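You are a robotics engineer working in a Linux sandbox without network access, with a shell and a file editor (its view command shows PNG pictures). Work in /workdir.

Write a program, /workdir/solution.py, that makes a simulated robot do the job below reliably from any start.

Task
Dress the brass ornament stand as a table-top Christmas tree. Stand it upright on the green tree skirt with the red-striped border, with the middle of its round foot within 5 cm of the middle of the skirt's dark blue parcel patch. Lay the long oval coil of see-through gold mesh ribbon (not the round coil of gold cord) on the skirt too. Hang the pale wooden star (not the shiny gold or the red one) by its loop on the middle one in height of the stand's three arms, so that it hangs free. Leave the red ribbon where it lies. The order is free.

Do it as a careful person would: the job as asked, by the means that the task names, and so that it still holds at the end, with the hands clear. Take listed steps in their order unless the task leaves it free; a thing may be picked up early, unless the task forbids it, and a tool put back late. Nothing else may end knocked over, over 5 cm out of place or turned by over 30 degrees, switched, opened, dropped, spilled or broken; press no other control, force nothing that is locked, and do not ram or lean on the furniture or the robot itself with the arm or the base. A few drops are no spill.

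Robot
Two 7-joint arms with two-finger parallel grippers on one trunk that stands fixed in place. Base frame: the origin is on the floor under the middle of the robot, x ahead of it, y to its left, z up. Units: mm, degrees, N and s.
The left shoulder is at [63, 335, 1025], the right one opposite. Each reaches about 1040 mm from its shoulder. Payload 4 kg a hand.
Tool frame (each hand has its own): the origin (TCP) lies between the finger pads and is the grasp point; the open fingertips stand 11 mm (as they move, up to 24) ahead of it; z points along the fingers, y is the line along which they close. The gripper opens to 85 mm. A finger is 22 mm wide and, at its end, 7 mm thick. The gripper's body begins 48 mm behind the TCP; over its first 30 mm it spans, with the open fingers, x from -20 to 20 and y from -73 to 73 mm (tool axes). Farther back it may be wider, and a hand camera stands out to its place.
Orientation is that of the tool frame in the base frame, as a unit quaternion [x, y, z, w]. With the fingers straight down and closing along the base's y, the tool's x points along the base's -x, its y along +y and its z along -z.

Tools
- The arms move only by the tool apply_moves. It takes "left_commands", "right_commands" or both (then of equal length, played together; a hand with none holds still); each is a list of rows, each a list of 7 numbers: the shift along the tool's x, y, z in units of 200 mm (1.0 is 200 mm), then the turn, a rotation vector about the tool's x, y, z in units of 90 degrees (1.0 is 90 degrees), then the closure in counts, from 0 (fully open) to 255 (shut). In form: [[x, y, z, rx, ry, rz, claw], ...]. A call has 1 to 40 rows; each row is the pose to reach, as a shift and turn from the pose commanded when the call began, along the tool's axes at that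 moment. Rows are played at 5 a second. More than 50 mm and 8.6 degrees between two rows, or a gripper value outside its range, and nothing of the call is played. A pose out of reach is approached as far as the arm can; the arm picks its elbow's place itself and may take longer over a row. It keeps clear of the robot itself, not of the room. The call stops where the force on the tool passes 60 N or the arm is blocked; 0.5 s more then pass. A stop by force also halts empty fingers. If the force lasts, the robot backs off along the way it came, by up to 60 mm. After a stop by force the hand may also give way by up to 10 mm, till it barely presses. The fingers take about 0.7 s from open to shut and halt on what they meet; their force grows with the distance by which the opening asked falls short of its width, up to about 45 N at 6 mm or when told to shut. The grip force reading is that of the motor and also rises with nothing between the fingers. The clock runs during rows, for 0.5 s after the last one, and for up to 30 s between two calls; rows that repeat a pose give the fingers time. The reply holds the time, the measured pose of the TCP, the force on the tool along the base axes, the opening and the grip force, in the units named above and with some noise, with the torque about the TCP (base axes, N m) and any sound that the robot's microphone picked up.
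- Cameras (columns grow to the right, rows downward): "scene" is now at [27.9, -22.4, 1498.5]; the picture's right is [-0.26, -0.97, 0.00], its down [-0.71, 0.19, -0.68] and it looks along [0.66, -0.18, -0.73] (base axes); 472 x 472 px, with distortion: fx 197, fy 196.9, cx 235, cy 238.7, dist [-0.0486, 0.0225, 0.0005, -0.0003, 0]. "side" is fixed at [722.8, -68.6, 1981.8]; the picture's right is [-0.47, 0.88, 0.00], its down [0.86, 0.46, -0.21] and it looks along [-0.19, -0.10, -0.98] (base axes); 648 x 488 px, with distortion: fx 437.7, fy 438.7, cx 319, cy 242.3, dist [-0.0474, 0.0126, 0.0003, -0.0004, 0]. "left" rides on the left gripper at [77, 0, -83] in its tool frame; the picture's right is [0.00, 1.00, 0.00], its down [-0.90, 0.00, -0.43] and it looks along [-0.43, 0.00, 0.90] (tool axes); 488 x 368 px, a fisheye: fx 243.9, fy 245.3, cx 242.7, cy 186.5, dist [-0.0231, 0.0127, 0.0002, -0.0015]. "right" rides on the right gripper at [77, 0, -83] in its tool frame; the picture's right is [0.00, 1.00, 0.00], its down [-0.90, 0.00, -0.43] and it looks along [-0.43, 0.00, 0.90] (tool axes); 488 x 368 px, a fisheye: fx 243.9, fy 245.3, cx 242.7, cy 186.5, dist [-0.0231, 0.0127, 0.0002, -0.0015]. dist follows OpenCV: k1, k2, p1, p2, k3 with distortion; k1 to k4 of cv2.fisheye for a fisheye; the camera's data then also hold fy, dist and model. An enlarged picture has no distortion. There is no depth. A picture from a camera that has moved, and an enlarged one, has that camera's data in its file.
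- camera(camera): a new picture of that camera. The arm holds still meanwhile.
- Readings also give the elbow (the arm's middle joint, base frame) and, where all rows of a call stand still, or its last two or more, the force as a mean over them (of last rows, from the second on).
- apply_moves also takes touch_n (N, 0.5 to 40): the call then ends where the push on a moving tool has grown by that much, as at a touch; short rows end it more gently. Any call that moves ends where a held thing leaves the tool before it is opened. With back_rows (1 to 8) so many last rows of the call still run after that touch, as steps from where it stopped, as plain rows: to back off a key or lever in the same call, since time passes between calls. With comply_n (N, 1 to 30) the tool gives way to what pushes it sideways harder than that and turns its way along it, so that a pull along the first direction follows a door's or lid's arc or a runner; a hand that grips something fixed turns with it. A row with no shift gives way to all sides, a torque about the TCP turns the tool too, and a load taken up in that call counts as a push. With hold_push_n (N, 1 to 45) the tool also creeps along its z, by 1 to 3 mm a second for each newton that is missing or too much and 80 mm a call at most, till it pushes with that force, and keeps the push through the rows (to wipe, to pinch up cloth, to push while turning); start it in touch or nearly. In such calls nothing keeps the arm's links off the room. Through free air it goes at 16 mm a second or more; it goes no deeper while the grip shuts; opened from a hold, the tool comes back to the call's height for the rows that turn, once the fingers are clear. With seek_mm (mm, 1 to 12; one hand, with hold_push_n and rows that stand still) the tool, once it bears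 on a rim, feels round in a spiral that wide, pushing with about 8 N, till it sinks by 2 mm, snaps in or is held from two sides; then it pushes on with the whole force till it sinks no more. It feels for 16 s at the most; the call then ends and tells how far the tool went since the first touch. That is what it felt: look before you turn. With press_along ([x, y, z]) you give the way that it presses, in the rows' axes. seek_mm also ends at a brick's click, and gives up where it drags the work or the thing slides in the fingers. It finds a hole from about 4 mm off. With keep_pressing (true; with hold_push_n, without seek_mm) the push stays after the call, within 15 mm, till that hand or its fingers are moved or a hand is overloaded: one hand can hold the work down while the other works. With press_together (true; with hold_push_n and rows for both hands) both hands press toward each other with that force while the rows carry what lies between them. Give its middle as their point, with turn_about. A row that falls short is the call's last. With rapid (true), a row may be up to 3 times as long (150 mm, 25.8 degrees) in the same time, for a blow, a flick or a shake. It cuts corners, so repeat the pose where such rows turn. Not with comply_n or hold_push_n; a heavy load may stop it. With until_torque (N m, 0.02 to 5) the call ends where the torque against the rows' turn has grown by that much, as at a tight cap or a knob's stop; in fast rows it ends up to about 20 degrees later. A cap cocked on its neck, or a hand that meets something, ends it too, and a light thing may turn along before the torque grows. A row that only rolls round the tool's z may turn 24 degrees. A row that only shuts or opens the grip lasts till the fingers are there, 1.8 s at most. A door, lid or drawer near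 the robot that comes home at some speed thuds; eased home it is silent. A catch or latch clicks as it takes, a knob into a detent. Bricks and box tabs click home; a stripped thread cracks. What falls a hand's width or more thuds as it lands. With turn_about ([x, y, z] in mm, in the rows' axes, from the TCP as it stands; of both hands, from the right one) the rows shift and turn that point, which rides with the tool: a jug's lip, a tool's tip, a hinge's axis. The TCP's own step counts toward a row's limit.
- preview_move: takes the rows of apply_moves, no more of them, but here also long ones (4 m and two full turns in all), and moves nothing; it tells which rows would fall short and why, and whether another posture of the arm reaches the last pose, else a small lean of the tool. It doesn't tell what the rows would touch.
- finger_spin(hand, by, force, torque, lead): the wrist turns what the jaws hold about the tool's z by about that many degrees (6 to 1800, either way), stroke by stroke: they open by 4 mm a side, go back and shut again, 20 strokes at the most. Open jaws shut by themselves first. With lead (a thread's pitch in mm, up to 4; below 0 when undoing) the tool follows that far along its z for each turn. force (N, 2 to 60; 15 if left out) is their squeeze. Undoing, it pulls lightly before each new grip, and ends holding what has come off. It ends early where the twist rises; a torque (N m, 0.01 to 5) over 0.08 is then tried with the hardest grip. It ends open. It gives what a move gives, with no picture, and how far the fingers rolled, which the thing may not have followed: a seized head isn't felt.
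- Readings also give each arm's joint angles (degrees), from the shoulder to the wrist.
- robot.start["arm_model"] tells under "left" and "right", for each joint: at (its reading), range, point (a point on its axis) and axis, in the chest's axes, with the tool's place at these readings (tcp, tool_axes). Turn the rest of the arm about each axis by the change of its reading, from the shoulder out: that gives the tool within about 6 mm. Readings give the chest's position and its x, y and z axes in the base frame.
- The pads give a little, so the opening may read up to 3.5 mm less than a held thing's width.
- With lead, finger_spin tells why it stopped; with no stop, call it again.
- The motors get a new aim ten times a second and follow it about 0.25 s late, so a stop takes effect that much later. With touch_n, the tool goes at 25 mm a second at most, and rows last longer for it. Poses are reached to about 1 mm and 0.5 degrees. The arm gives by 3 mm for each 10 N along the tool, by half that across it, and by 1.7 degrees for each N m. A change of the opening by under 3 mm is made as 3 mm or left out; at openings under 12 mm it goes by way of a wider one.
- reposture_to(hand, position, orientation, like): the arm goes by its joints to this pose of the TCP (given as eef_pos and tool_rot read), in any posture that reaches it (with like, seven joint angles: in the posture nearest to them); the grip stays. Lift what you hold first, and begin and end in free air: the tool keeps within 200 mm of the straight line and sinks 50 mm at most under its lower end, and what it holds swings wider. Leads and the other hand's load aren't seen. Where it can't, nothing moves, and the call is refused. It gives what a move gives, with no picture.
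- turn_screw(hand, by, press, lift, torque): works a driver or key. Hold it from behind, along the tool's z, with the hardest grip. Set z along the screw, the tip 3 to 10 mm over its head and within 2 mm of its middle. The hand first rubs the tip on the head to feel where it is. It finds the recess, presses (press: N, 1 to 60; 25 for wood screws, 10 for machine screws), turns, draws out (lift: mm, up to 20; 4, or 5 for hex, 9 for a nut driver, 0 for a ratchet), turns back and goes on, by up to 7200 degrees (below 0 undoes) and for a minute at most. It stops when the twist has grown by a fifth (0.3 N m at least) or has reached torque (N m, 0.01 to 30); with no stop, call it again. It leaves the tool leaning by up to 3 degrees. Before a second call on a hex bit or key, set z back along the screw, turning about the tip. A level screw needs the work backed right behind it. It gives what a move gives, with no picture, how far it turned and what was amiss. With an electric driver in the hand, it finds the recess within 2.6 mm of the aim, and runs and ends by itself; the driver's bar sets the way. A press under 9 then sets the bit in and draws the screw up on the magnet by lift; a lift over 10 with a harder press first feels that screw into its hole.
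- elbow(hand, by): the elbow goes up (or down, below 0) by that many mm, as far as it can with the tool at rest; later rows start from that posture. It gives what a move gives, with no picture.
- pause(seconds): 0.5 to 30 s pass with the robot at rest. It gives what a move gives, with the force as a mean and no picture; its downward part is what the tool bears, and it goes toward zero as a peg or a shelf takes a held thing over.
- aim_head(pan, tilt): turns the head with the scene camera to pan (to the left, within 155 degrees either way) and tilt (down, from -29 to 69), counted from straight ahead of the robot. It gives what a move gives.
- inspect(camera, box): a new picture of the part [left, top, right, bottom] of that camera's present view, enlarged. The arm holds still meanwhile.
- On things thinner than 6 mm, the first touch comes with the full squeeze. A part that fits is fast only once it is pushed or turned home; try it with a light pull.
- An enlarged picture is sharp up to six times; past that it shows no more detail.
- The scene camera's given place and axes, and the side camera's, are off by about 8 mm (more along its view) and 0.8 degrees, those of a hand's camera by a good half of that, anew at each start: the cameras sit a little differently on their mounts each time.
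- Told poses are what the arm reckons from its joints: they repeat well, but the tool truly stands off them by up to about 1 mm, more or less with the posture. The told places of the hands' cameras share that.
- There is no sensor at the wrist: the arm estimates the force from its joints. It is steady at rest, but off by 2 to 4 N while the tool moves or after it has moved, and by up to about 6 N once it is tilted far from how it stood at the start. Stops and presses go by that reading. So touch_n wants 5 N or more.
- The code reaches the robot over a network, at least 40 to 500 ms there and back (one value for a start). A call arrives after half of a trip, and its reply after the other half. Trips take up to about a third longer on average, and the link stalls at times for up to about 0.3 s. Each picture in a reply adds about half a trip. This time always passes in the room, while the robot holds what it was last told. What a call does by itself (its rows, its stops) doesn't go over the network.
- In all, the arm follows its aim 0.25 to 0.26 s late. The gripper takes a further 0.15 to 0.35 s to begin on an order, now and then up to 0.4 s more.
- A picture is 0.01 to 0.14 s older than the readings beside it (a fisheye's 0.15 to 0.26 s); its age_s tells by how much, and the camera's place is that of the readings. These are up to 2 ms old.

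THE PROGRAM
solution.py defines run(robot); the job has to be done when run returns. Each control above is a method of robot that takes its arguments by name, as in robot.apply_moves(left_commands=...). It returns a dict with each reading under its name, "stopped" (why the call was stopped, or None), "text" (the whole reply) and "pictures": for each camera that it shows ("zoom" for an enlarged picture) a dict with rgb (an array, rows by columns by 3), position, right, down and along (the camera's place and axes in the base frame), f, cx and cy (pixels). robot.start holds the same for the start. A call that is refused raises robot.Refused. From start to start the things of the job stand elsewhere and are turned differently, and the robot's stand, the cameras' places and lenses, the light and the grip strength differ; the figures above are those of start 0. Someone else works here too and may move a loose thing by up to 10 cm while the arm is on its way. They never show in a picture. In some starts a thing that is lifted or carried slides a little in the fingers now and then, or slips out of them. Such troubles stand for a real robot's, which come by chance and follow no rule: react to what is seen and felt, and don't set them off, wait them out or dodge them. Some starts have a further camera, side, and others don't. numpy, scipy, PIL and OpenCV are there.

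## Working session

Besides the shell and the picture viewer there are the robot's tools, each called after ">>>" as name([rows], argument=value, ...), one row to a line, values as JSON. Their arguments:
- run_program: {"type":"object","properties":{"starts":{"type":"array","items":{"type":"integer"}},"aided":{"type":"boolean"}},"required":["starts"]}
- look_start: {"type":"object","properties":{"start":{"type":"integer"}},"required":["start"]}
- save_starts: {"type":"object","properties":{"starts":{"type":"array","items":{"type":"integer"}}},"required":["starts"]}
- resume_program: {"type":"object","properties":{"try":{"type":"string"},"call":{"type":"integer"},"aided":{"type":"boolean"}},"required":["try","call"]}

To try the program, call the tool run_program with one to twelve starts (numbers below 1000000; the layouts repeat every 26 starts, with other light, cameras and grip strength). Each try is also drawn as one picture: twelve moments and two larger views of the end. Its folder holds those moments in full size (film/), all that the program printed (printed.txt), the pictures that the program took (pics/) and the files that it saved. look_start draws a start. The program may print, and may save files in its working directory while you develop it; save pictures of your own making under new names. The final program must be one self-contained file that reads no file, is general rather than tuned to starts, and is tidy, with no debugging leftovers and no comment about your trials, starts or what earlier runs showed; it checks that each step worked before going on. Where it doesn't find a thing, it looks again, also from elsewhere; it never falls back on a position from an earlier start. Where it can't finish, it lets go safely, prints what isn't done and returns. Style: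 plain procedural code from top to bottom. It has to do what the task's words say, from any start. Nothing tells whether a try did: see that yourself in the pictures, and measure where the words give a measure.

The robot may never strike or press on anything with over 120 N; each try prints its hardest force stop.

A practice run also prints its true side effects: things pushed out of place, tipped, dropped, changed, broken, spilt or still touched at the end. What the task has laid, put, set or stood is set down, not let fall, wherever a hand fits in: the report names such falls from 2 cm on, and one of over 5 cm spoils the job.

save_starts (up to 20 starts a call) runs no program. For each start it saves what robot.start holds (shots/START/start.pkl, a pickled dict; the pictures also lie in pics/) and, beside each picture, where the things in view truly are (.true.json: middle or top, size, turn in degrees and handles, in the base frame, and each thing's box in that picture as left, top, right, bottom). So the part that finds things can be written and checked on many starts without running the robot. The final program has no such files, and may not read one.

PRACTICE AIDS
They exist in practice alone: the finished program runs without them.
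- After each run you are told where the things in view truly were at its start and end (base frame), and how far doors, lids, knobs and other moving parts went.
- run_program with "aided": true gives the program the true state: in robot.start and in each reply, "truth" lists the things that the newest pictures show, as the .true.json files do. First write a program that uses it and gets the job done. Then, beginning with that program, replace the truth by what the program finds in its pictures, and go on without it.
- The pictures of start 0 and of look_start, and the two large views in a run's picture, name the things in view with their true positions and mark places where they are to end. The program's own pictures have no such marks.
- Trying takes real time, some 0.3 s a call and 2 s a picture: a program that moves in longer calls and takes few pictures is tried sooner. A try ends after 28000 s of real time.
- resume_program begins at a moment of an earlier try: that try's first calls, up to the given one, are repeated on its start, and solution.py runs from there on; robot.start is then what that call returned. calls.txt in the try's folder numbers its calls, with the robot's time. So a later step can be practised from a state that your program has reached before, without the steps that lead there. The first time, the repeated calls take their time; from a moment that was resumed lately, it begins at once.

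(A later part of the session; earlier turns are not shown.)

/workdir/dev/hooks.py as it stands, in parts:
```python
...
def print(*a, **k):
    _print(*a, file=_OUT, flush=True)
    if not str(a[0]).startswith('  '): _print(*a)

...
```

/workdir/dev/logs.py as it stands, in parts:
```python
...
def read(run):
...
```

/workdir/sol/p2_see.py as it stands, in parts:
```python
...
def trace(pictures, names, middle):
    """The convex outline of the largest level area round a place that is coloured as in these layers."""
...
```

```bash
cd /workdir && python3 dev/rep.py runs/015_* | cut -c1-260; sed -n '/> place_stand/,/< place_stand/p' runs/015_start58/trace.txt | cut -c1-190 | grep -v repost | head -60
```

```text
== 015_start52 rib 1 stand 2 pick 1 thread 1 put 0 rej 0 stand 0.54 coil 0.60 star 1.10 post 0.78 held_loop 0.45 arms 0.52 hung_star 0.86 check 0.13
== 015_start53 rib 1 stand 2 pick 1 thread 1 put 0 rej 0 stand 0.61 coil 0.73 star 1.05 post 0.64 held_loop 0.37 arms 0.54 hung_star 0.78 check 0.27
== 015_start54 rib 1 stand 1 pick 1 thread 1 put 0 rej 0 stand 0.57 coil 0.56 star 1.00 post 0.56 held_loop 0.46 arms 0.45 hung_star 0.86 check 0.29
== 015_start55 rib 1 stand 1 pick 1 thread 1 put 0 rej 0 stand 0.56 coil 0.62 star 1.11 post 0.73 held_loop 0.46 arms 0.55 hung_star 0.77 check 0.13
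== 015_start56 rib 1 stand 1 pick 1 thread 1 put 0 rej 0 stand 0.52 coil 0.65 star 0.97 post 0.50 held_loop 0.42 arms 0.65 hung_star 0.97 check 0.28
== 015_start57 rib 1 stand 1 pick 1 thread 1 put 0 rej 0 stand 0.47 coil 0.63 star 1.04 post 0.68 held_loop 0.39 arms 0.55 hung_star 0.76 check 0.25
== 015_start58 rib 6 stand 1 pick 1 thread 1 put 0 rej 2 stand 0.50 coil 0.53 star 1.18 post 0.78 held_loop 0.45 arms 0.57 hung_star 0.72 check 0.13 Not done: the mesh ribbon is not on the skirt
    STOP 58 apply_ [748, 173, 920] [-1.8, 2.3, -2.4] stopped in row 8 (right hand): the arm was blocked; the commanded pose is now the measured one 
   @ find_stand [751.1 171.5 764.4 248. ] 0.38 REJECTED err [-0.9 -1.3  2.4  0. ]
   @ find_coil [812.6  80.6 766.8  -7.5] 0.34 REJECTED err
== 015_start59 rib 6 stand 1 pick 1 thread 1 put 0 rej 2 stand 0.39 coil 0.56 star 0.92 post 0.50 held_loop 0.35 arms 0.42 hung_star 0.67 check 0.17 Not done: the mesh ribbon is not on the skirt
   @ find_coil [678.5  43.3 772.5 -84.4] 0.42 REJECTED err
   @ find_coil [811.  100.8 772.5 -17.8] 0.45 REJECTED err
    STOP 125 apply_ [808, 175, 950] [-1.6, 1.0, 7.1] stopped in row 5 (left hand): the force on the tool passed its limit at 63 N (the readings are from after the stop); the commanded
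== 015_start60 rib 1 stand 1 pick 1 thread 1 put 0 rej 0 stand 0.52 coil 0.67 star 1.09 post 0.53 held_loop 0.42 arms 0.68 hung_star 0.95 check 0.22
== 015_start61 rib 1 stand 2 pick 1 thread 1 put 0 rej 0 stand 0.48 coil 0.64 star 1.05 post 0.64 held_loop 0.45 arms 0.57 hung_star 0.70 check 0.23
== 015_start62 rib 1 stand 1 pick 1 thread 1 put 0 rej 0 stand 0.54 coil 0.74 star 1.07 post 0.62 held_loop 0.46 arms 0.59 hung_star 0.79 check 0.22
== 015_start63 rib 1 stand 1 pick 1 thread 0 put 0 rej 16 stand 0.56 coil 0.64 star 0.95 post 0.61 check 0.27 Not done: the wooden star does not hang on the middle arm
    STOP 87 repost [745, -112, 980] [2.3, -0.8, -0.6] stopped (right hand): the held thing left the tool; the commanded pose is now the measured one 
   @ find_hung_star [  9.6  12.1  44.1 -16.7] 0.27 REJECTED err
   @ find_hung_star [  9.4  12.   43.5 -16.9] 0.29 REJECTED err
   @ find_hung_star [-11.1  12.9   7.9 -12.9] 0.25 REJECTED err
   @ find_star [736.8 -91.1 785.  168.  -10.8   4.8] 0.55 REJECTED err [ -1.1  -7.7  38.  -16. ]
   @ find_star [735.4 -88.1 790.3 177.    2.   11.2] 0.49 REJECTED err [-2.6 -4.7 43.3 -7. ]
   @ find_star [577.2 225.1 762.   53.7   0.    0. ] 0.32 REJECTED err [-160.8  308.5   15.  -130.3]
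   @ find_star [742.7 -87.6 784.5 306.7  29.5 -21.5] 0.47 REJECTED err [  4.8  -4.2  37.5 122.7]
   @ find_star [738.6 -87.3 775.8 231.4  33.8 -25.8] 0.50 REJECTED err [ 0.6 -3.9 28.8 47.4]
   @ find_star [513.  228.7 757.3 341.7   0.    0. ] 0.32 REJECTED err [-225.   312.1   10.3  157.7]
   @ find_star [732.5 -97.7 814.4  28.6   0.    0. ] 0.52 REJECTED err [  -5.5  -14.3   67.4 -155.4]
   @ find_star [580.5 226.2 761.  126.6   0.    0. ] 0.33 REJECTED err [-157.5  309.6   14.   -57.4]
   @ find_star [743.1 -87.3 784.5 306.1  31.  -22.2] 0.50 REJECTED err [  5.1  -3.9  37.5 122.1]
   @ find_star [738.5 -87.9 787.2 303.4  33.5 -28.8] 0.48 REJECTED err [  0.5  -4.6  40.2 119.4]
   @ find_hung_star [-6.6 -9.  99.9  1.5] 0.28 REJECTED err
   @ find_hung_star [ -7.2 -10.2 100.3  -0.6] 0.27 REJECTED err
   @ find_hung_star [-4.2  2.  83.2 15.8] 0.24 REJECTED err
  > place_stand 
  > locate right stand 
    @ find_stand [ 535.3 -418.   760.3  174.1] 0.63 ok err [-0.5 -0.1  0.3 -0.9]
  < locate True t129
  > carry_stand 
    @ find_post [ 536.1 -417.1  762.6  174.1] 0.92 ok err [ 0.4  0.8  2.6 -0.9]
   #52 t145 apply_ r p[523, -350, 860] q[42, 57, 16, 98, 52, 70, -149] F[0.0, -1.1, 3.6] o85.1/0  
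    @ find_post [ 536.  -417.8  763.   174.1] 0.78 ok err [ 0.2  0.   3.  -0.9]
   #54 t150 apply_ r p[537, -417, 848] q[37, 58, 18, 102, 58, 63, -151] F[-1.4, -0.6, 2.0] o85.1/0  
   #55 t152 apply_ r p[536, -417, 848] q[37, 58, 18, 102, 58, 63, -151] F[-2.6, -0.9, 2.0] o11.5/35  
      ## TRUE 56 brass ornament stand [528.0, -433.0, 952.0] -> [528.0, -432.0, 962.0] 60.0 0
   #56 t154 apply_ r p[537, -418, 878] q[37, 54, 19, 103, 58, 64, -148] F[-0.8, 0.0, -7.0] o11.5/35  
      ## TRUE 57 brass ornament stand [528.0, -432.0, 962.0] -> [762.0, 149.0, 956.0] 132.0 0
      ## TRUE 57 tree skirt [776.0, 65.0, 766.0] -> [817.0, 198.0, 772.0] None None
      ## TRUE 57 gold wired mesh ribbon [749.0, -47.0, 805.0] -> [853.0, 160.0, 813.0] None None
   #57 t163 apply_ r p[748, 162, 946] q[54, 63, 6, 56, 79, 48, -110] F[-1.1, 0.4, -6.4] o11.5/35  
      ## TRUE 58 brass ornament stand [762.0, 149.0, 956.0] -> [764.0, 159.0, 955.0] 132.0 1
      ## TRUE 58 gold wired mesh ribbon [853.0, 160.0, 813.0] -> [855.0, 163.0, 814.0] None None
   #58 t166 apply_ r p[748, 173, 920] q[55, 67, 7, 55, 84, 48, -117] F[-1.8, 2.3, -2.4] o11.5/35 stopped in row 8 (right hand): the arm was blocked; the commanded pose is now the measured on
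   #59 t168 apply_ r p[748, 173, 920] q[55, 67, 7, 55, 84, 48, -117] F[-2.0, 2.5, -0.3] o11.5/35 stopped in row 8 (right hand): the force on the tool changed by as much as was asked; the com
   #60 t171 apply_ r p[748, 172, 920] q[56, 67, 7, 55, 84, 48, -117] F[-1.7, 2.8, 0.1] o85.1/0  
   #61 t174 apply_ r p[602, 182, 947] q[68, 56, 8, 76, 84, 56, -128] F[-1.7, 2.9, -1.2] o85.1/0  
  < carry_stand None t174
  > locate right stand 
    @ find_stand [752.  172.3 764.2 247.6] 0.50 ok err [-0.1 -0.5  2.2 -0.4]
  < locate True t183
  < place_stand True t183
```

View /workdir/runs/015_start58/film.png

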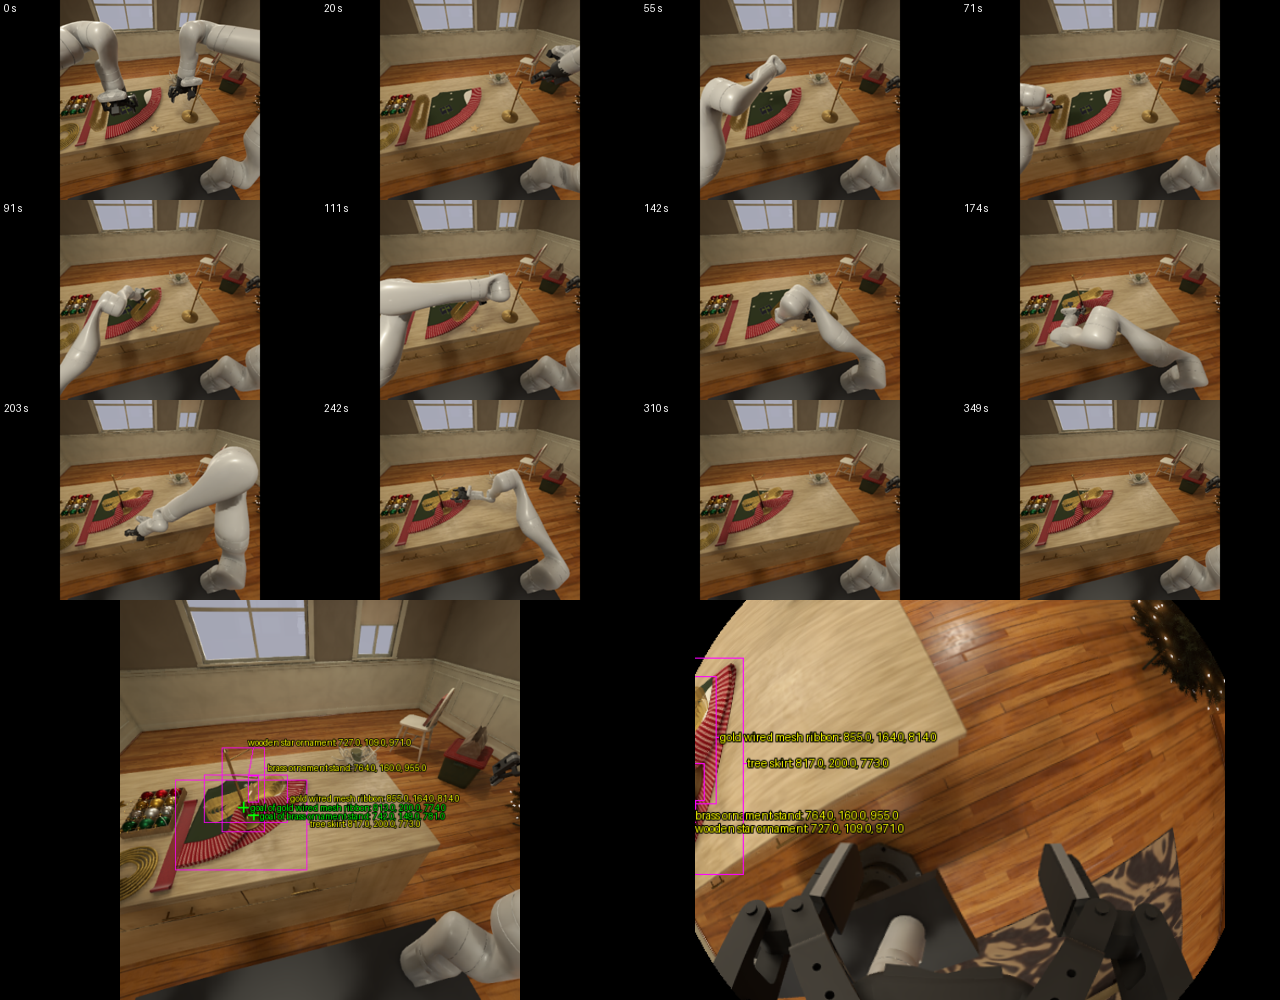

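```bash
cd /workdir && cat > dev/sl2.py <<'EOF'
import sys,re,ast,numpy as np
for f in sys.argv[1:]:
    L=open(f+'/trace.txt').read().split('\n'); z=None; base=None; out=[]
    for l in L:
        m=re.match(r'\s+## TRUE \d+ brass ornament stand (\[.*?\]) -> (\[.*?\])',l)
        if m:
            z=ast.literal_eval(m[2])[2]
            if base is not None and base[1] is None: base[1]=ast.literal_eval(m[1])[2]
        m=re.match(r'\s+#(\d+) t(\d+) (\S+) r p(\[.*?\]) q(\[.*?\]) F(\[.*?\]) o([\d.]+)/(\d+) (.*)',l)
        if m:
            o=float(m[7]); p=ast.literal_eval(m[4]); F=ast.literal_eval(m[6])
            if 6<o<20:
                if base is None: base=[p[2],None,int(m[2]),F[2]]; out.append('| g%s'%m[8])
                elif base[1] is not None: out.append('%d(%.0f,t%d)'%((p[2]-base[0])-(z-base[1]),F[2]-base[3],int(m[2])-base[2]))
            else: base=None
    print(f[5:],*out)
EOF
python3 dev/sl2.py runs/01[1-5]_* | cut -c1-200;  sed -n '/> lay_ribbon/,/< lay_ribbon/p' runs/015_start59/trace.txt | cut -c1-190 | grep -v repost | head -40
```

```text
  > lay_ribbon 
  > locate left coil 
    @ find_coil [705.  385.3 762.5   0.9] 0.77 ok err 
  < locate True t59
  > carry_ribbon {'wary': True}
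    @ coil check 0.17
   #25 t76 apply_ l p[754, 428, 800] q[6, 53, 30, 85, 114, -28, -119] F[-2.1, 2.7, 1.4] o85.3/0  
   #26 t79 apply_ l p[754, 428, 801] q[7, 54, 30, 85, 114, -29, -120] F[-1.3, 1.5, 1.5] o2.7/42  
      ## TRUE 27 gold wired mesh ribbon [708.0, 382.0, 792.0] -> [712.0, 386.0, 900.0] None None
   #27 t84 apply_ l p[754, 429, 941] q[12, 44, 42, 78, 128, -45, -136] F[-0.9, 2.3, -0.7] o2.7/42  
      ## TRUE 28 gold wired mesh ribbon [712.0, 386.0, 900.0] -> [660.0, -92.0, 903.0] None None
   #28 t92 apply_ l p[719, -87, 944] q[45, 53, 37, 56, 135, -52, -148] F[-2.3, 1.8, 0.7] o2.7/42  
      ## TRUE 29 gold wired mesh ribbon [660.0, -92.0, 903.0] -> [693.0, -48.0, 806.0] None None
   #29 t96 apply_ l p[757, -41, 811] q[37, 62, 28, 60, 130, -40, -135] F[-1.9, -0.8, 3.3] o2.7/41  
   #30 t99 apply_ l p[757, -41, 811] q[36, 62, 28, 60, 130, -40, -135] F[-2.1, 0.0, 1.6] o58.3/0  
   #31 t102 apply_ l p[756, -41, 931] q[38, 55, 35, 53, 134, -54, -143] F[-0.8, 2.7, -0.9] o58.3/0  
   #32 t104 apply_ l p[756, -41, 930] q[38, 55, 35, 53, 134, -54, -143] F[-0.5, 2.6, -0.9] o85.3/0  
  < carry_ribbon None t104
  > locate left coil 
    @ find_coil [681.  -51.7 772.5 -39.4] 0.66 ok err 
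  < locate True t108
  < lay_ribbon True t108
  > lay_ribbon 
  > locate left coil 
    @ find_coil [735.  162.8 772.5 -30. ] 0.59 ok err 
  < locate True t308
  > carry_ribbon {'wary': True}
      ## TRUE 123 brass ornament stand [709.0, 140.0, 965.0] -> [686.0, 133.0, 963.0] 129.0 1
      ## TRUE 123 wooden star ornament [669.0, 90.0, 980.0] -> [647.0, 87.0, 979.0] -25.0 2
    @ coil check 0.39
      ## TRUE 125 brass ornament stand [685.0, 133.0, 963.0] -> [689.0, 132.0, 965.0] 130.0 1
      ## TRUE 125 wooden star ornament [644.0, 87.0, 979.0] -> [648.0, 85.0, 981.0] -22.0 2
   #125 t322 apply_ l p[808, 175, 950] q[17, 46, 24, 69, -52, 42, 58] F[-1.6, 1.0, 7.1] o86.1/2 stopped in row 5 (left hand): the force on the tool passed its limit at 63 N (the readings are
      ## TRUE 126 brass ornament stand [689.0, 132.0, 965.0] -> [691.0, 135.0, 965.0] 129.0 2
      ## TRUE 126 wooden star ornament [648.0, 85.0, 981.0] -> [653.0, 88.0, 983.0] -24.0 1
   #126 t324 apply_ l p[812, 176, 950] q[17, 46, 24, 70, -55, 40, 61] F[-0.5, 1.2, 26.9] o86.4/3  
   #127 t325 apply_ l p[812, 177, 949] q[17, 47, 24, 70, -55, 40, 61] F[0.4, 1.3, 26.5] o86.4/3  
  < carry_ribbon None t325
  > locate left coil 
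      ## TRUE 128 brass ornament stand [691.0, 135.0, 965.0] -> [689.0, 130.0, 965.0] 135.0 2Traceback (most recent call last):
  File "/workdir/dev/sl2.py", line 3, in <module>
    L=open(f+'/trace.txt').read().split('\n'); z=None; base=None; out=[]
      ~~~~^^^^^^^^^^^^^^^^
FileNotFoundError: [Errno 2] No such file or directory: 'runs/011_start0/trace.txt'
```

View /workdir/runs/015_start59/film.png

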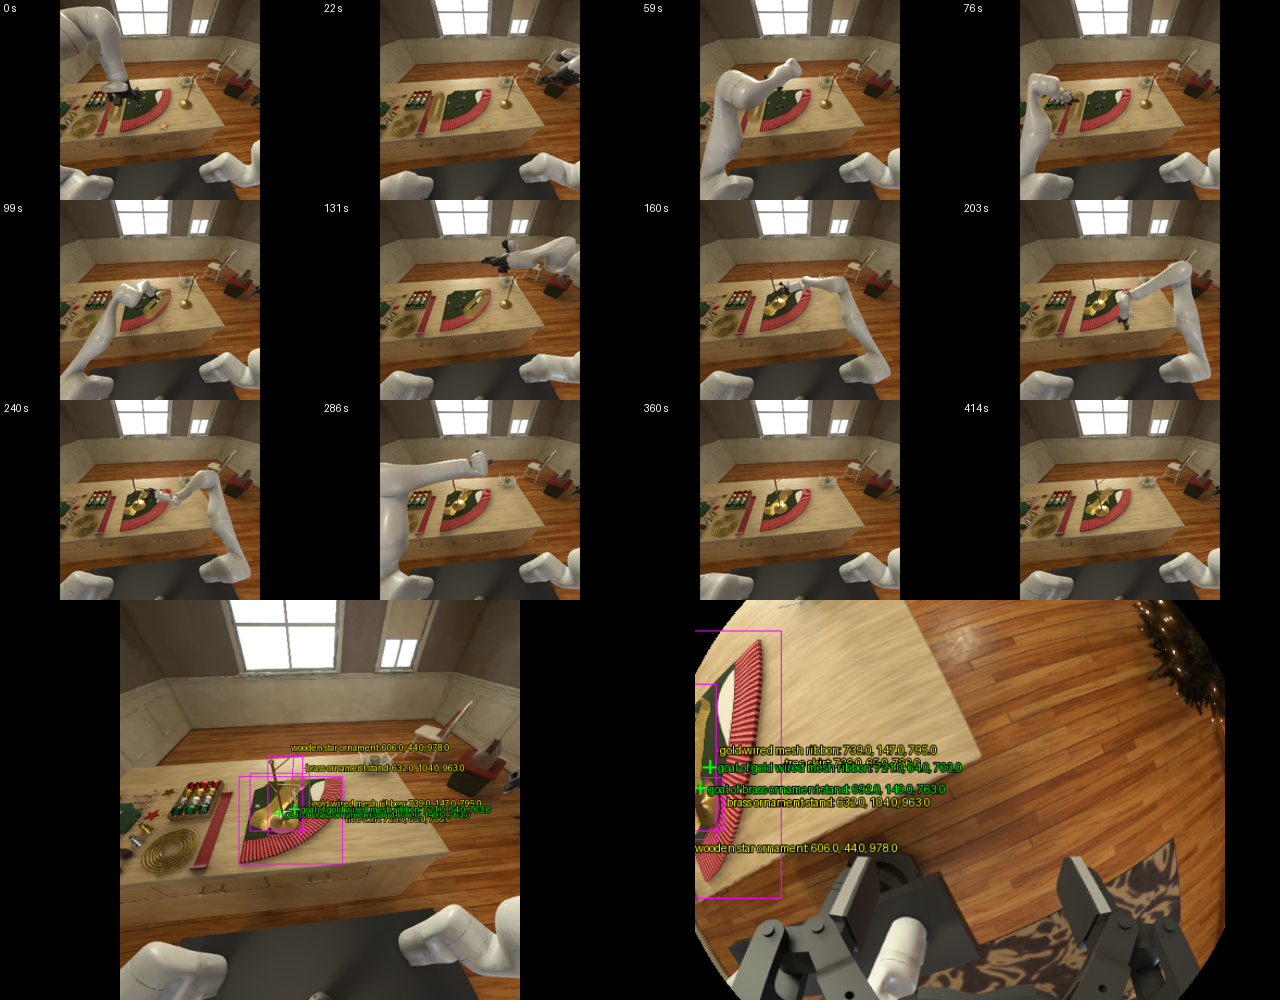

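```bash
cd /workdir && cat sol/p1_move.py
```

```text
"""Dress the brass ornament stand as a table-top Christmas tree.

The left hand lays the mesh ribbon on the skirt, beside the parcel patch. The right hand carries
the stand onto the patch, turning it so that its middle arm can be reached, and then threads the
wooden star's loop over this arm. Things are found by fitting their outlines to the pictures.
Units are mm and degrees, in the robot's base frame unless a comment says otherwise.
"""
import cv2
import numpy as np
from scipy.spatial.transform import Rotation, Slerp

UP = np.array([0.0, 0.0, 1.0])
OPEN, SHUT = 0, 255
TRIES = 5

# The stand, from the middle of its foot's underside.
FOOT_RADIUS, FOOT_RIM, POLE_RADIUS, STAND_HEIGHT, MIDDLE_ARM = 75.2, 6.2, 5.8, 385.0, 258.3
STAND_ARMS = ((130.0, 199.0), (0.0, MIDDLE_ARM), (65.0, 329.0))   # bearing from the middle arm, height
ARM_RADIUS, ARM_LENGTH, ARM_TIP = 2.5, 100.0, (107.2, 7.2)   # the upturned tip: reach, rise
# The star, from its middle, with x toward the loop.
STAR_POINT, STAR_NOTCH, STAR_THICK, LOOP_AT, LOOP_RADIUS, LOOP_WIRE = 41.7, 18.6, 8.0, 60.5, 19.0, 0.8
LOOP_ROOM = LOOP_RADIUS - LOOP_WIRE - ARM_RADIUS   # how far an arm inside the loop can be from its middle
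# The ribbon's coil: half the length of its straight part, the radii of its ends, its height.
COIL_STRAIGHT, COIL_OUTER, COIL_INNER, COIL_HEIGHT = 150.0, 59.0, 30.0, 63.0
# The skirt's thickness, and half the sides of its parcel patch.
SKIRT_THICK, PATCH_HALVES = 10.0, np.array([46.0, 51.0, 0.0])

# A hand, in its tool frame: the camera's place, the open fingertips' lead, and balls that cover it.
CAMERA_AT, FINGERTIP = np.array([77.0, 0.0, -83.0]), 10.5
HAND_BALLS = np.array([[0, 0, -250, 52], [0, 0, -200, 48], [0, 0, -150, 46], [0, 0, -110, 44], [50, 28, -165, 30],
                       [50, -28, -165, 30], [80, 0, -97, 27], [0, 48, -62, 28], [0, -48, -62, 28],
                       [0, 48, -25, 20], [0, -48, -25, 20], [0, 46, 3, 12], [0, -46, 3, 12]], float)
# To be hung, the star is held between one point and the opposite side: the hand's turn, and the loop in the tool frame.
HELD_TURN, HELD_LOOP = 18.0, np.array([57.5, 14.7, 8.0])

now = {}     # the latest readings, each hand's grip order and the arms' geometry
world = {}   # what has been seen: the table's height and the places of the things


# ---------------------------------------------------------------- geometry and kinematics

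def heading(bearing):
    a = np.radians(bearing)
    return np.stack([np.cos(a), np.sin(a), np.zeros_like(a)], -1)


def bearing_of(v):
    return np.degrees(np.arctan2(v[..., 1], v[..., 0]))


def wrap(angle):
    return (angle + 180.0) % 360.0 - 180.0


def unit(v):
    return v / (np.linalg.norm(v, axis=-1, keepdims=True) + 1e-12)


def aim(bearing, dip, roll=0.0):
    """Tool axes with the fingers along a bearing, dipped below level, and the camera on top but for a roll."""
    ahead, dip = heading(bearing), np.radians(dip)[..., None]
    z = ahead * np.cos(dip) - UP * np.sin(dip)
    x = ahead * np.sin(dip) + UP * np.cos(dip)
    return np.stack([x, np.cross(z, x), z], -1) @ Rotation.from_euler("z", roll, degrees=True).as_matrix()


def segment_distance(points, a, b):
    t = np.clip(((points - a) * (b - a)).sum(-1) / (((b - a) ** 2).sum(-1) + 1e-9), 0, 1)
    return np.linalg.norm(points - a - t[..., None] * (b - a), axis=-1)


def learn_arms(start):
    axes, origin = np.array(start["chest axes"], float).T, np.array(start["chest position"], float)
    for hand, m in start["arm_model"].items():
        u, _, vt = np.linalg.svd(axes @ np.array(m["tool_axes"]).T)
        now[hand + " arm"] = dict(at=np.array(m["at"]), range=np.array(m["range"]), rot=u @ vt,
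                                  axis=unit(np.array(m["axis"]) @ axes.T), tcp=axes @ m["tcp"] + origin,
                                  point=np.array(m["point"]) @ axes.T + origin)


def shoulder(hand):
    return now[hand + " arm"]["point"][1]


def forward(hand, q):
    """Tool places, tool axes, joint places and joint axes for rows of joint angles."""
    arm, q = now[hand + " arm"], np.atleast_2d(q)
    rot, shift, points, axes = np.tile(np.eye(3), (len(q), 1, 1)), np.zeros((len(q), 3)), [], []
    for i in range(7):
        points.append(rot @ arm["point"][i] + shift)
        axes.append(rot @ arm["axis"][i])
        k, a = np.cross(np.eye(3), arm["axis"][i]), np.radians(q[:, i] - arm["at"][i])[:, None, None]
        rot = rot @ (np.eye(3) + np.sin(a) * k + (1 - np.cos(a)) * (k @ k))
        shift = points[-1] - rot @ arm["point"][i]
    return rot @ arm["tcp"] + shift, rot @ arm["rot"], np.stack(points, 1), np.stack(axes, 1)


def inverse(hand, q, place, rot, steps):
    """Least joint motion from q toward tool poses, as the arm itself moves; tells which got there."""
    q = np.array(np.atleast_2d(q), float)
    for step in range(steps + 1):
        tcp, tool, points, axes = forward(hand, q)
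        turn = Rotation.from_matrix(rot @ tool.transpose(0, 2, 1)).as_rotvec()
        error = np.concatenate([(place - tcp) / 1000, turn], 1)
        if step == steps:
            return q, np.linalg.norm(error, axis=1) < 3e-3
        jac = np.concatenate([np.cross(axes, tcp[:, None] - points) / 1000, axes], 2)
        dq = np.degrees(jac @ np.linalg.solve(jac.transpose(0, 2, 1) @ jac + 1e-5 * np.eye(6), error[..., None]))[..., 0]
        q += dq * np.minimum(1, 20 / (np.abs(dq).max(1, keepdims=True) + 1e-9))


def slack(hand, q):
    """Degrees left to the nearest joint limit, to a stretched elbow or to a straight wrist."""
    low, high = now[hand + " arm"]["range"].T
    room = np.minimum(q - low, high - q).min(-1)
    return np.minimum(np.minimum(room, q[..., 3] - 15), np.abs(q[..., 5]))


def arm_balls(hand, q):
    tcp, tool, points, _ = forward(hand, q)
    links = [points[:, a] + t * (points[:, b] - points[:, a]) for a, b in ((1, 3), (3, 5)) for t in (0.25, 0.5, 0.75, 1)]
    hand_balls = tcp[:, None] + HAND_BALLS[:, :3] @ tool.transpose(0, 2, 1)
    return np.concatenate([np.stack(links, 1), hand_balls], 1), np.r_[[62.0] * len(links), HAND_BALLS[:, 3]]


def clearance(hand, q, stand_margin=None, links_only=False):
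    """Least gap between an arm and the table top, the coil, the robot and (given a margin) the stand."""
    centres, radii = arm_balls(hand, q)
    if links_only:
        centres, radii = centres[:, :12], radii[:12]
    gap = np.maximum(centres[..., 2] - world["table"] - SKIRT_THICK, shoulder(hand)[0] + 150 - centres[..., 0])
    gap = np.minimum(gap, np.hypot(centres[..., 0], centres[..., 1]) - 110)
    plate = np.abs(centres - (shoulder("left") + shoulder("right")) / 2 + [60, 0, 160]) - [130, 440, 30]
    gap = np.minimum(gap, np.linalg.norm(np.maximum(plate, 0), axis=-1))
    other = "left" if hand == "right" else "right"
    others, other_radii = arm_balls(other, joints(other))
    gap = np.minimum(gap, (np.linalg.norm(centres[:, :, None] - others[0], axis=-1) - other_radii).min(-1) - 20)
    if world.get("coil") is not None:
        above = centres[..., 2] - world["coil"][2] - COIL_HEIGHT
        gap = np.minimum(gap, np.maximum(coil_distance(world["coil"], centres), above))
    if stand_margin is not None and world.get("stand") is not None:
        for a, b, radius in stand_rods(world["stand"][None]):
            gap = np.minimum(gap, segment_distance(centres, a[0], b[0]) - radius - stand_margin)
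    return (gap - radii).min(-1)


def depth_in(name, places):
    """How far places lie inside the outline of the table's top or of the skirt."""
    corners = world[name]
    inward = unit(np.roll(corners, -1, axis=0) - corners) @ [[0, 1], [-1, 0]]
    return (places[..., :2] @ inward.T - (corners * inward).sum(1)).min(-1)


def coil_axis(coil):
    half = COIL_STRAIGHT * heading(coil[3])
    return coil[:3] - half, coil[:3] + half


def coil_distance(coil, places):
    """How far places lie outside a coil (x, y, z, bearing), seen from above."""
    return segment_distance(places[..., :2], *(end[:2] for end in coil_axis(coil))) - COIL_OUTER


def stand_rods(poses):
    """The pole, the arms and their tips as (end, end, radius), for rows of x, y, z, middle arm's bearing."""
    foot = poses[:, :3]
    rods = [(foot + 40 * UP, foot + (STAND_HEIGHT - 10) * UP, POLE_RADIUS)]
    for bearing, height in STAND_ARMS:
        root, out = foot + height * UP, heading(poses[:, 3] + bearing)
        rods.append((root + POLE_RADIUS * out, root + ARM_LENGTH * out, ARM_RADIUS))
        rods.append((root + ARM_LENGTH * out, root + ARM_TIP[0] * out + ARM_TIP[1] * UP, ARM_RADIUS))
    return rods


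def postures(hand, places, rots, each=24):
    """Elbow-up postures that reach tool poses, with the number of the pose that each one reaches."""
    places, rots = np.reshape(places, (-1, 3)), np.reshape(rots, (-1, 3, 3))
    index = np.repeat(np.arange(len(places)), each)
    wrist = places - 310 * rots[:, :, 2] - shoulder(hand)
    q = np.random.default_rng(0).uniform(-1, 1, (len(index), 7)) * [30, 20, 50, 20, 140, 90, 120] + [0, 45, 0, 90, 0, 0, 0]
    q[:, 0] += (bearing_of(wrist) * np.sign(now[hand + " arm"]["axis"][0, 2]))[index] + 0.6 * q[:, 2]
    q, reached = inverse(hand, q, places[index], rots[index], 25)
    q = wrap(q)
    good = reached & (slack(hand, q) > 4) & (np.abs(q[:, 2]) < 85) & (q[:, 1] > -35) & (np.abs(q[:, 0]) < 140)
    return q[good], index[good]


def rehearse(hand, q, route, dip, roll=0.0, stand_margin=None):
    """Follow straight tool paths (place, bearing; one or a row each) from postures q; gives the ease of each.

    The ease is the least of the joints' slack and of the links' clearance on the way.
    """
    ease, ones = slack(hand, q), np.ones(len(q))
    for (p0, b0), (p1, b1) in zip(route, route[1:]) if len(q) else ():
        count = int(max(1, np.max(np.linalg.norm(p1 - p0, axis=-1)) / 45, np.max(np.abs(b1 - b0)) / 9))
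        for t in np.arange(1, count + 1) / count:
            before, (q, reached) = q, inverse(hand, q, p0 + t * (p1 - p0), aim((b0 + t * (b1 - b0)) * ones, dip, roll), 3)
            reached &= (q[:, 5] * before[:, 5] > 0) & (np.abs(q - before).max(1) < 30)
            gap = clearance(hand, q, stand_margin, links_only=True)
            ease = np.minimum(ease, np.where(reached, np.minimum(slack(hand, q), gap + 15), -90))
    return ease


# ---------------------------------------------------------------- moving

def keep(reply):
    now.update(reply)
    return reply


def joints(hand):
    return np.array(now[hand + "_joint angles"], float)


def tool_pose(hand):
    return np.array(now[hand + "_eef_pos"], float), Rotation.from_quat(now[hand + "_tool_rot"]).as_matrix()


def glide(robot, hand, poses, speed=150.0, touch=None):
    """Take the tool along straight lines through poses, easing in and out; tells whether it got through."""
    places, rots = (np.array(part) for part in zip(tool_pose(hand), *poses))
    rots = Rotation.from_matrix(rots)
    lengths, turns = np.linalg.norm(np.diff(places, axis=0), axis=1), (rots[:-1].inv() * rots[1:]).magnitude()
    marks = np.cumsum(np.r_[0, np.maximum(7.5 * lengths / speed, np.degrees(turns) / 4.5) + 1e-3])
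    t = np.linspace(0, 1, int(max(np.ceil(marks[-1]), 2)) + 1)[1:]
    t = np.minimum(t * t * (3 - 2 * t), 1) * marks[-1]
    path, attitudes = np.stack([np.interp(t, marks, c) for c in places.T], 1), Slerp(marks, rots)(t)
    for first in range(0, len(t), 40):
        here, axes = tool_pose(hand)
        shifts = (path[first:first + 40] - here) @ axes / 200
        spins = (Rotation.from_matrix(axes.T) * attitudes[first:first + 40]).as_rotvec(degrees=True) / 90
        rows = [[*shift, *spin, now[hand + " grip"]] for shift, spin in zip(shifts.tolist(), spins.tolist())]
        if keep(robot.apply_moves(**{hand + "_commands": rows}, **({"touch_n": touch} if touch else {})))["stopped"]:
            return False
        if np.linalg.norm(tool_pose(hand)[0] - path[:first + 40][-1]) > 6:
            return False
    return True


def move(robot, hand, place, rot=None, speed=150.0, touch=None):
    return glide(robot, hand, [(place, tool_pose(hand)[1] if rot is None else rot)], speed, touch)


def shift_by(robot, hand, shift, speed=150.0, touch=None):
    return move(robot, hand, tool_pose(hand)[0] + shift, speed=speed, touch=touch)


def set_grip(robot, hand, closure):
    """Open or shut the fingers; gives the opening that they come to."""
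    now[hand + " grip"] = closure
    keep(robot.apply_moves(**{hand + "_commands": [[0, 0, 0, 0, 0, 0, closure]] * 3}))
    return now[hand + "_opening"]


def load(robot, hand):
    """The downward force that the resting tool bears."""
    return -keep(robot.pause(seconds=0.6))[hand + "_contact_force"][2]


def holds_star():
    return 55 < now["right_opening"] < 82


def route_gaps(hand, starts, ends, carrying, farthest):
    """The clearances along joint-space lines. Beyond the farthest x, things of no concern may stand."""
    t = np.linspace(0, 1, 17)[1:, None, None]
    q = (starts + t * (ends - starts)).reshape(-1, 7)
    tcp, tool, _, _ = forward(hand, q)
    gap = np.minimum(clearance(hand, q, stand_margin=0), np.maximum(farthest - tcp[:, 0], tcp[:, 2] - world["table"] - 280))
    if carrying:   # the star is to stay low, over the table and clear of the stand
        loop = tcp + tool @ HELD_LOOP
        gap = np.minimum(gap, np.minimum(depth_in("top", tcp), world["table"] + 380 - tcp[:, 2]))
        gap = np.minimum(gap, loop[:, 2] - world["table"] - COIL_HEIGHT)
        for a, b, radius in stand_rods(world["stand"][None]):
            gap = np.minimum(gap, segment_distance(loop, a[0], b[0]) - radius - 20)
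    return gap.reshape(16, -1)


def plan_route(hand, goal, carrying):
    """The cost of a way to a posture through free air, and its postures, last first."""
    start, rng = joints(hand), np.random.default_rng(1)
    low, high = now[hand + " arm"]["range"].T
    blend = start + rng.uniform(0, 1, (300, 1)) * (goal - start)
    spread = rng.uniform(0.1, 1, (300, 1)) * rng.normal(size=(300, 7)) * [30, 25, 30, 25, 40, 40, 30]
    vias = np.vstack([(start + goal) / 2, np.clip(blend + spread - [0, 8, 0, 0, 0, 0, 0], low + 10, high - 10)])
    ends = np.array([start, goal])
    farthest, cost, least = forward(hand, ends)[0][:, 0].max() + 90, 0, np.inf
    for leg in ((start, vias), (vias, goal)):
        gaps = route_gaps(hand, *leg, carrying, farthest)
        cost += np.linalg.norm(leg[1] - leg[0], axis=1) * (1 + np.mean((np.maximum(120 - gaps, 0) / 50) ** 2, axis=0))
        least = np.minimum(least, gaps.min(0))
    needed = min(25, route_gaps(hand, ends, ends, carrying, farthest).min() - 4)
    cost[0] *= 0.85
    cost = np.where(least < min(needed, 5), np.inf, cost + 30 * np.maximum(needed - least, 0))
    best = np.argmin(cost)
    return cost[best], [goal] if best == 0 else [goal, vias[best]]


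def travel(robot, hand, goals, merits=(0.0,), carrying=False):
    """Take the arm by its joints to one of some postures, weighing their merits against the ways there."""
    goals, merits, routes = np.reshape(goals, (-1, 7)), np.array(merits, float), []
    while len(routes) < 3 and merits.max(initial=-np.inf) > -np.inf:
        best = np.argmax(merits)
        cost, way = plan_route(hand, goals[best], carrying)
        routes.append((0.04 * cost - merits[best], way))
        merits[np.abs(goals - goals[best]).max(1) < 60] = -np.inf
    cost, pending = min(routes, key=lambda route: route[0], default=(np.inf, []))
    while pending and cost < np.inf:
        start, q = joints(hand), pending[-1]
        reach = np.abs(q - start).max()
        if reach < 60:
            tcp, tool, _, _ = forward(hand, q)
            try:
                reply = robot.reposture_to(hand=hand, position=tcp[0].tolist(), like=q.tolist(),
                                           orientation=Rotation.from_matrix(tool[0]).as_quat().tolist())
                if keep(reply)["stopped"] or carrying and not holds_star():
                    return False
                pending.pop()
                continue
            except robot.Refused:
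                if reach < 12:
                    return False
        pending.append((start + q) / 2)
    return cost < np.inf


def comfort(hand, q):
    return np.minimum(slack(hand, q), 30) - 0.2 * np.abs(q[:, 2]) - 0.04 * np.abs(q - joints(hand)).sum(1)


def go_to(robot, hand, places, rots, carrying=False):
    """Take the hand to whichever of some poses it reaches in a near and comfortable posture."""
    q, _ = postures(hand, places, rots, each=80 if np.ndim(places) == 1 else 14)
    gaps = clearance(hand, q, 0) if len(q) else np.zeros(0)
    return travel(robot, hand, q, np.where(gaps > 10, comfort(hand, q) + 0.6 * np.minimum(gaps, 100), -np.inf), carrying)
```

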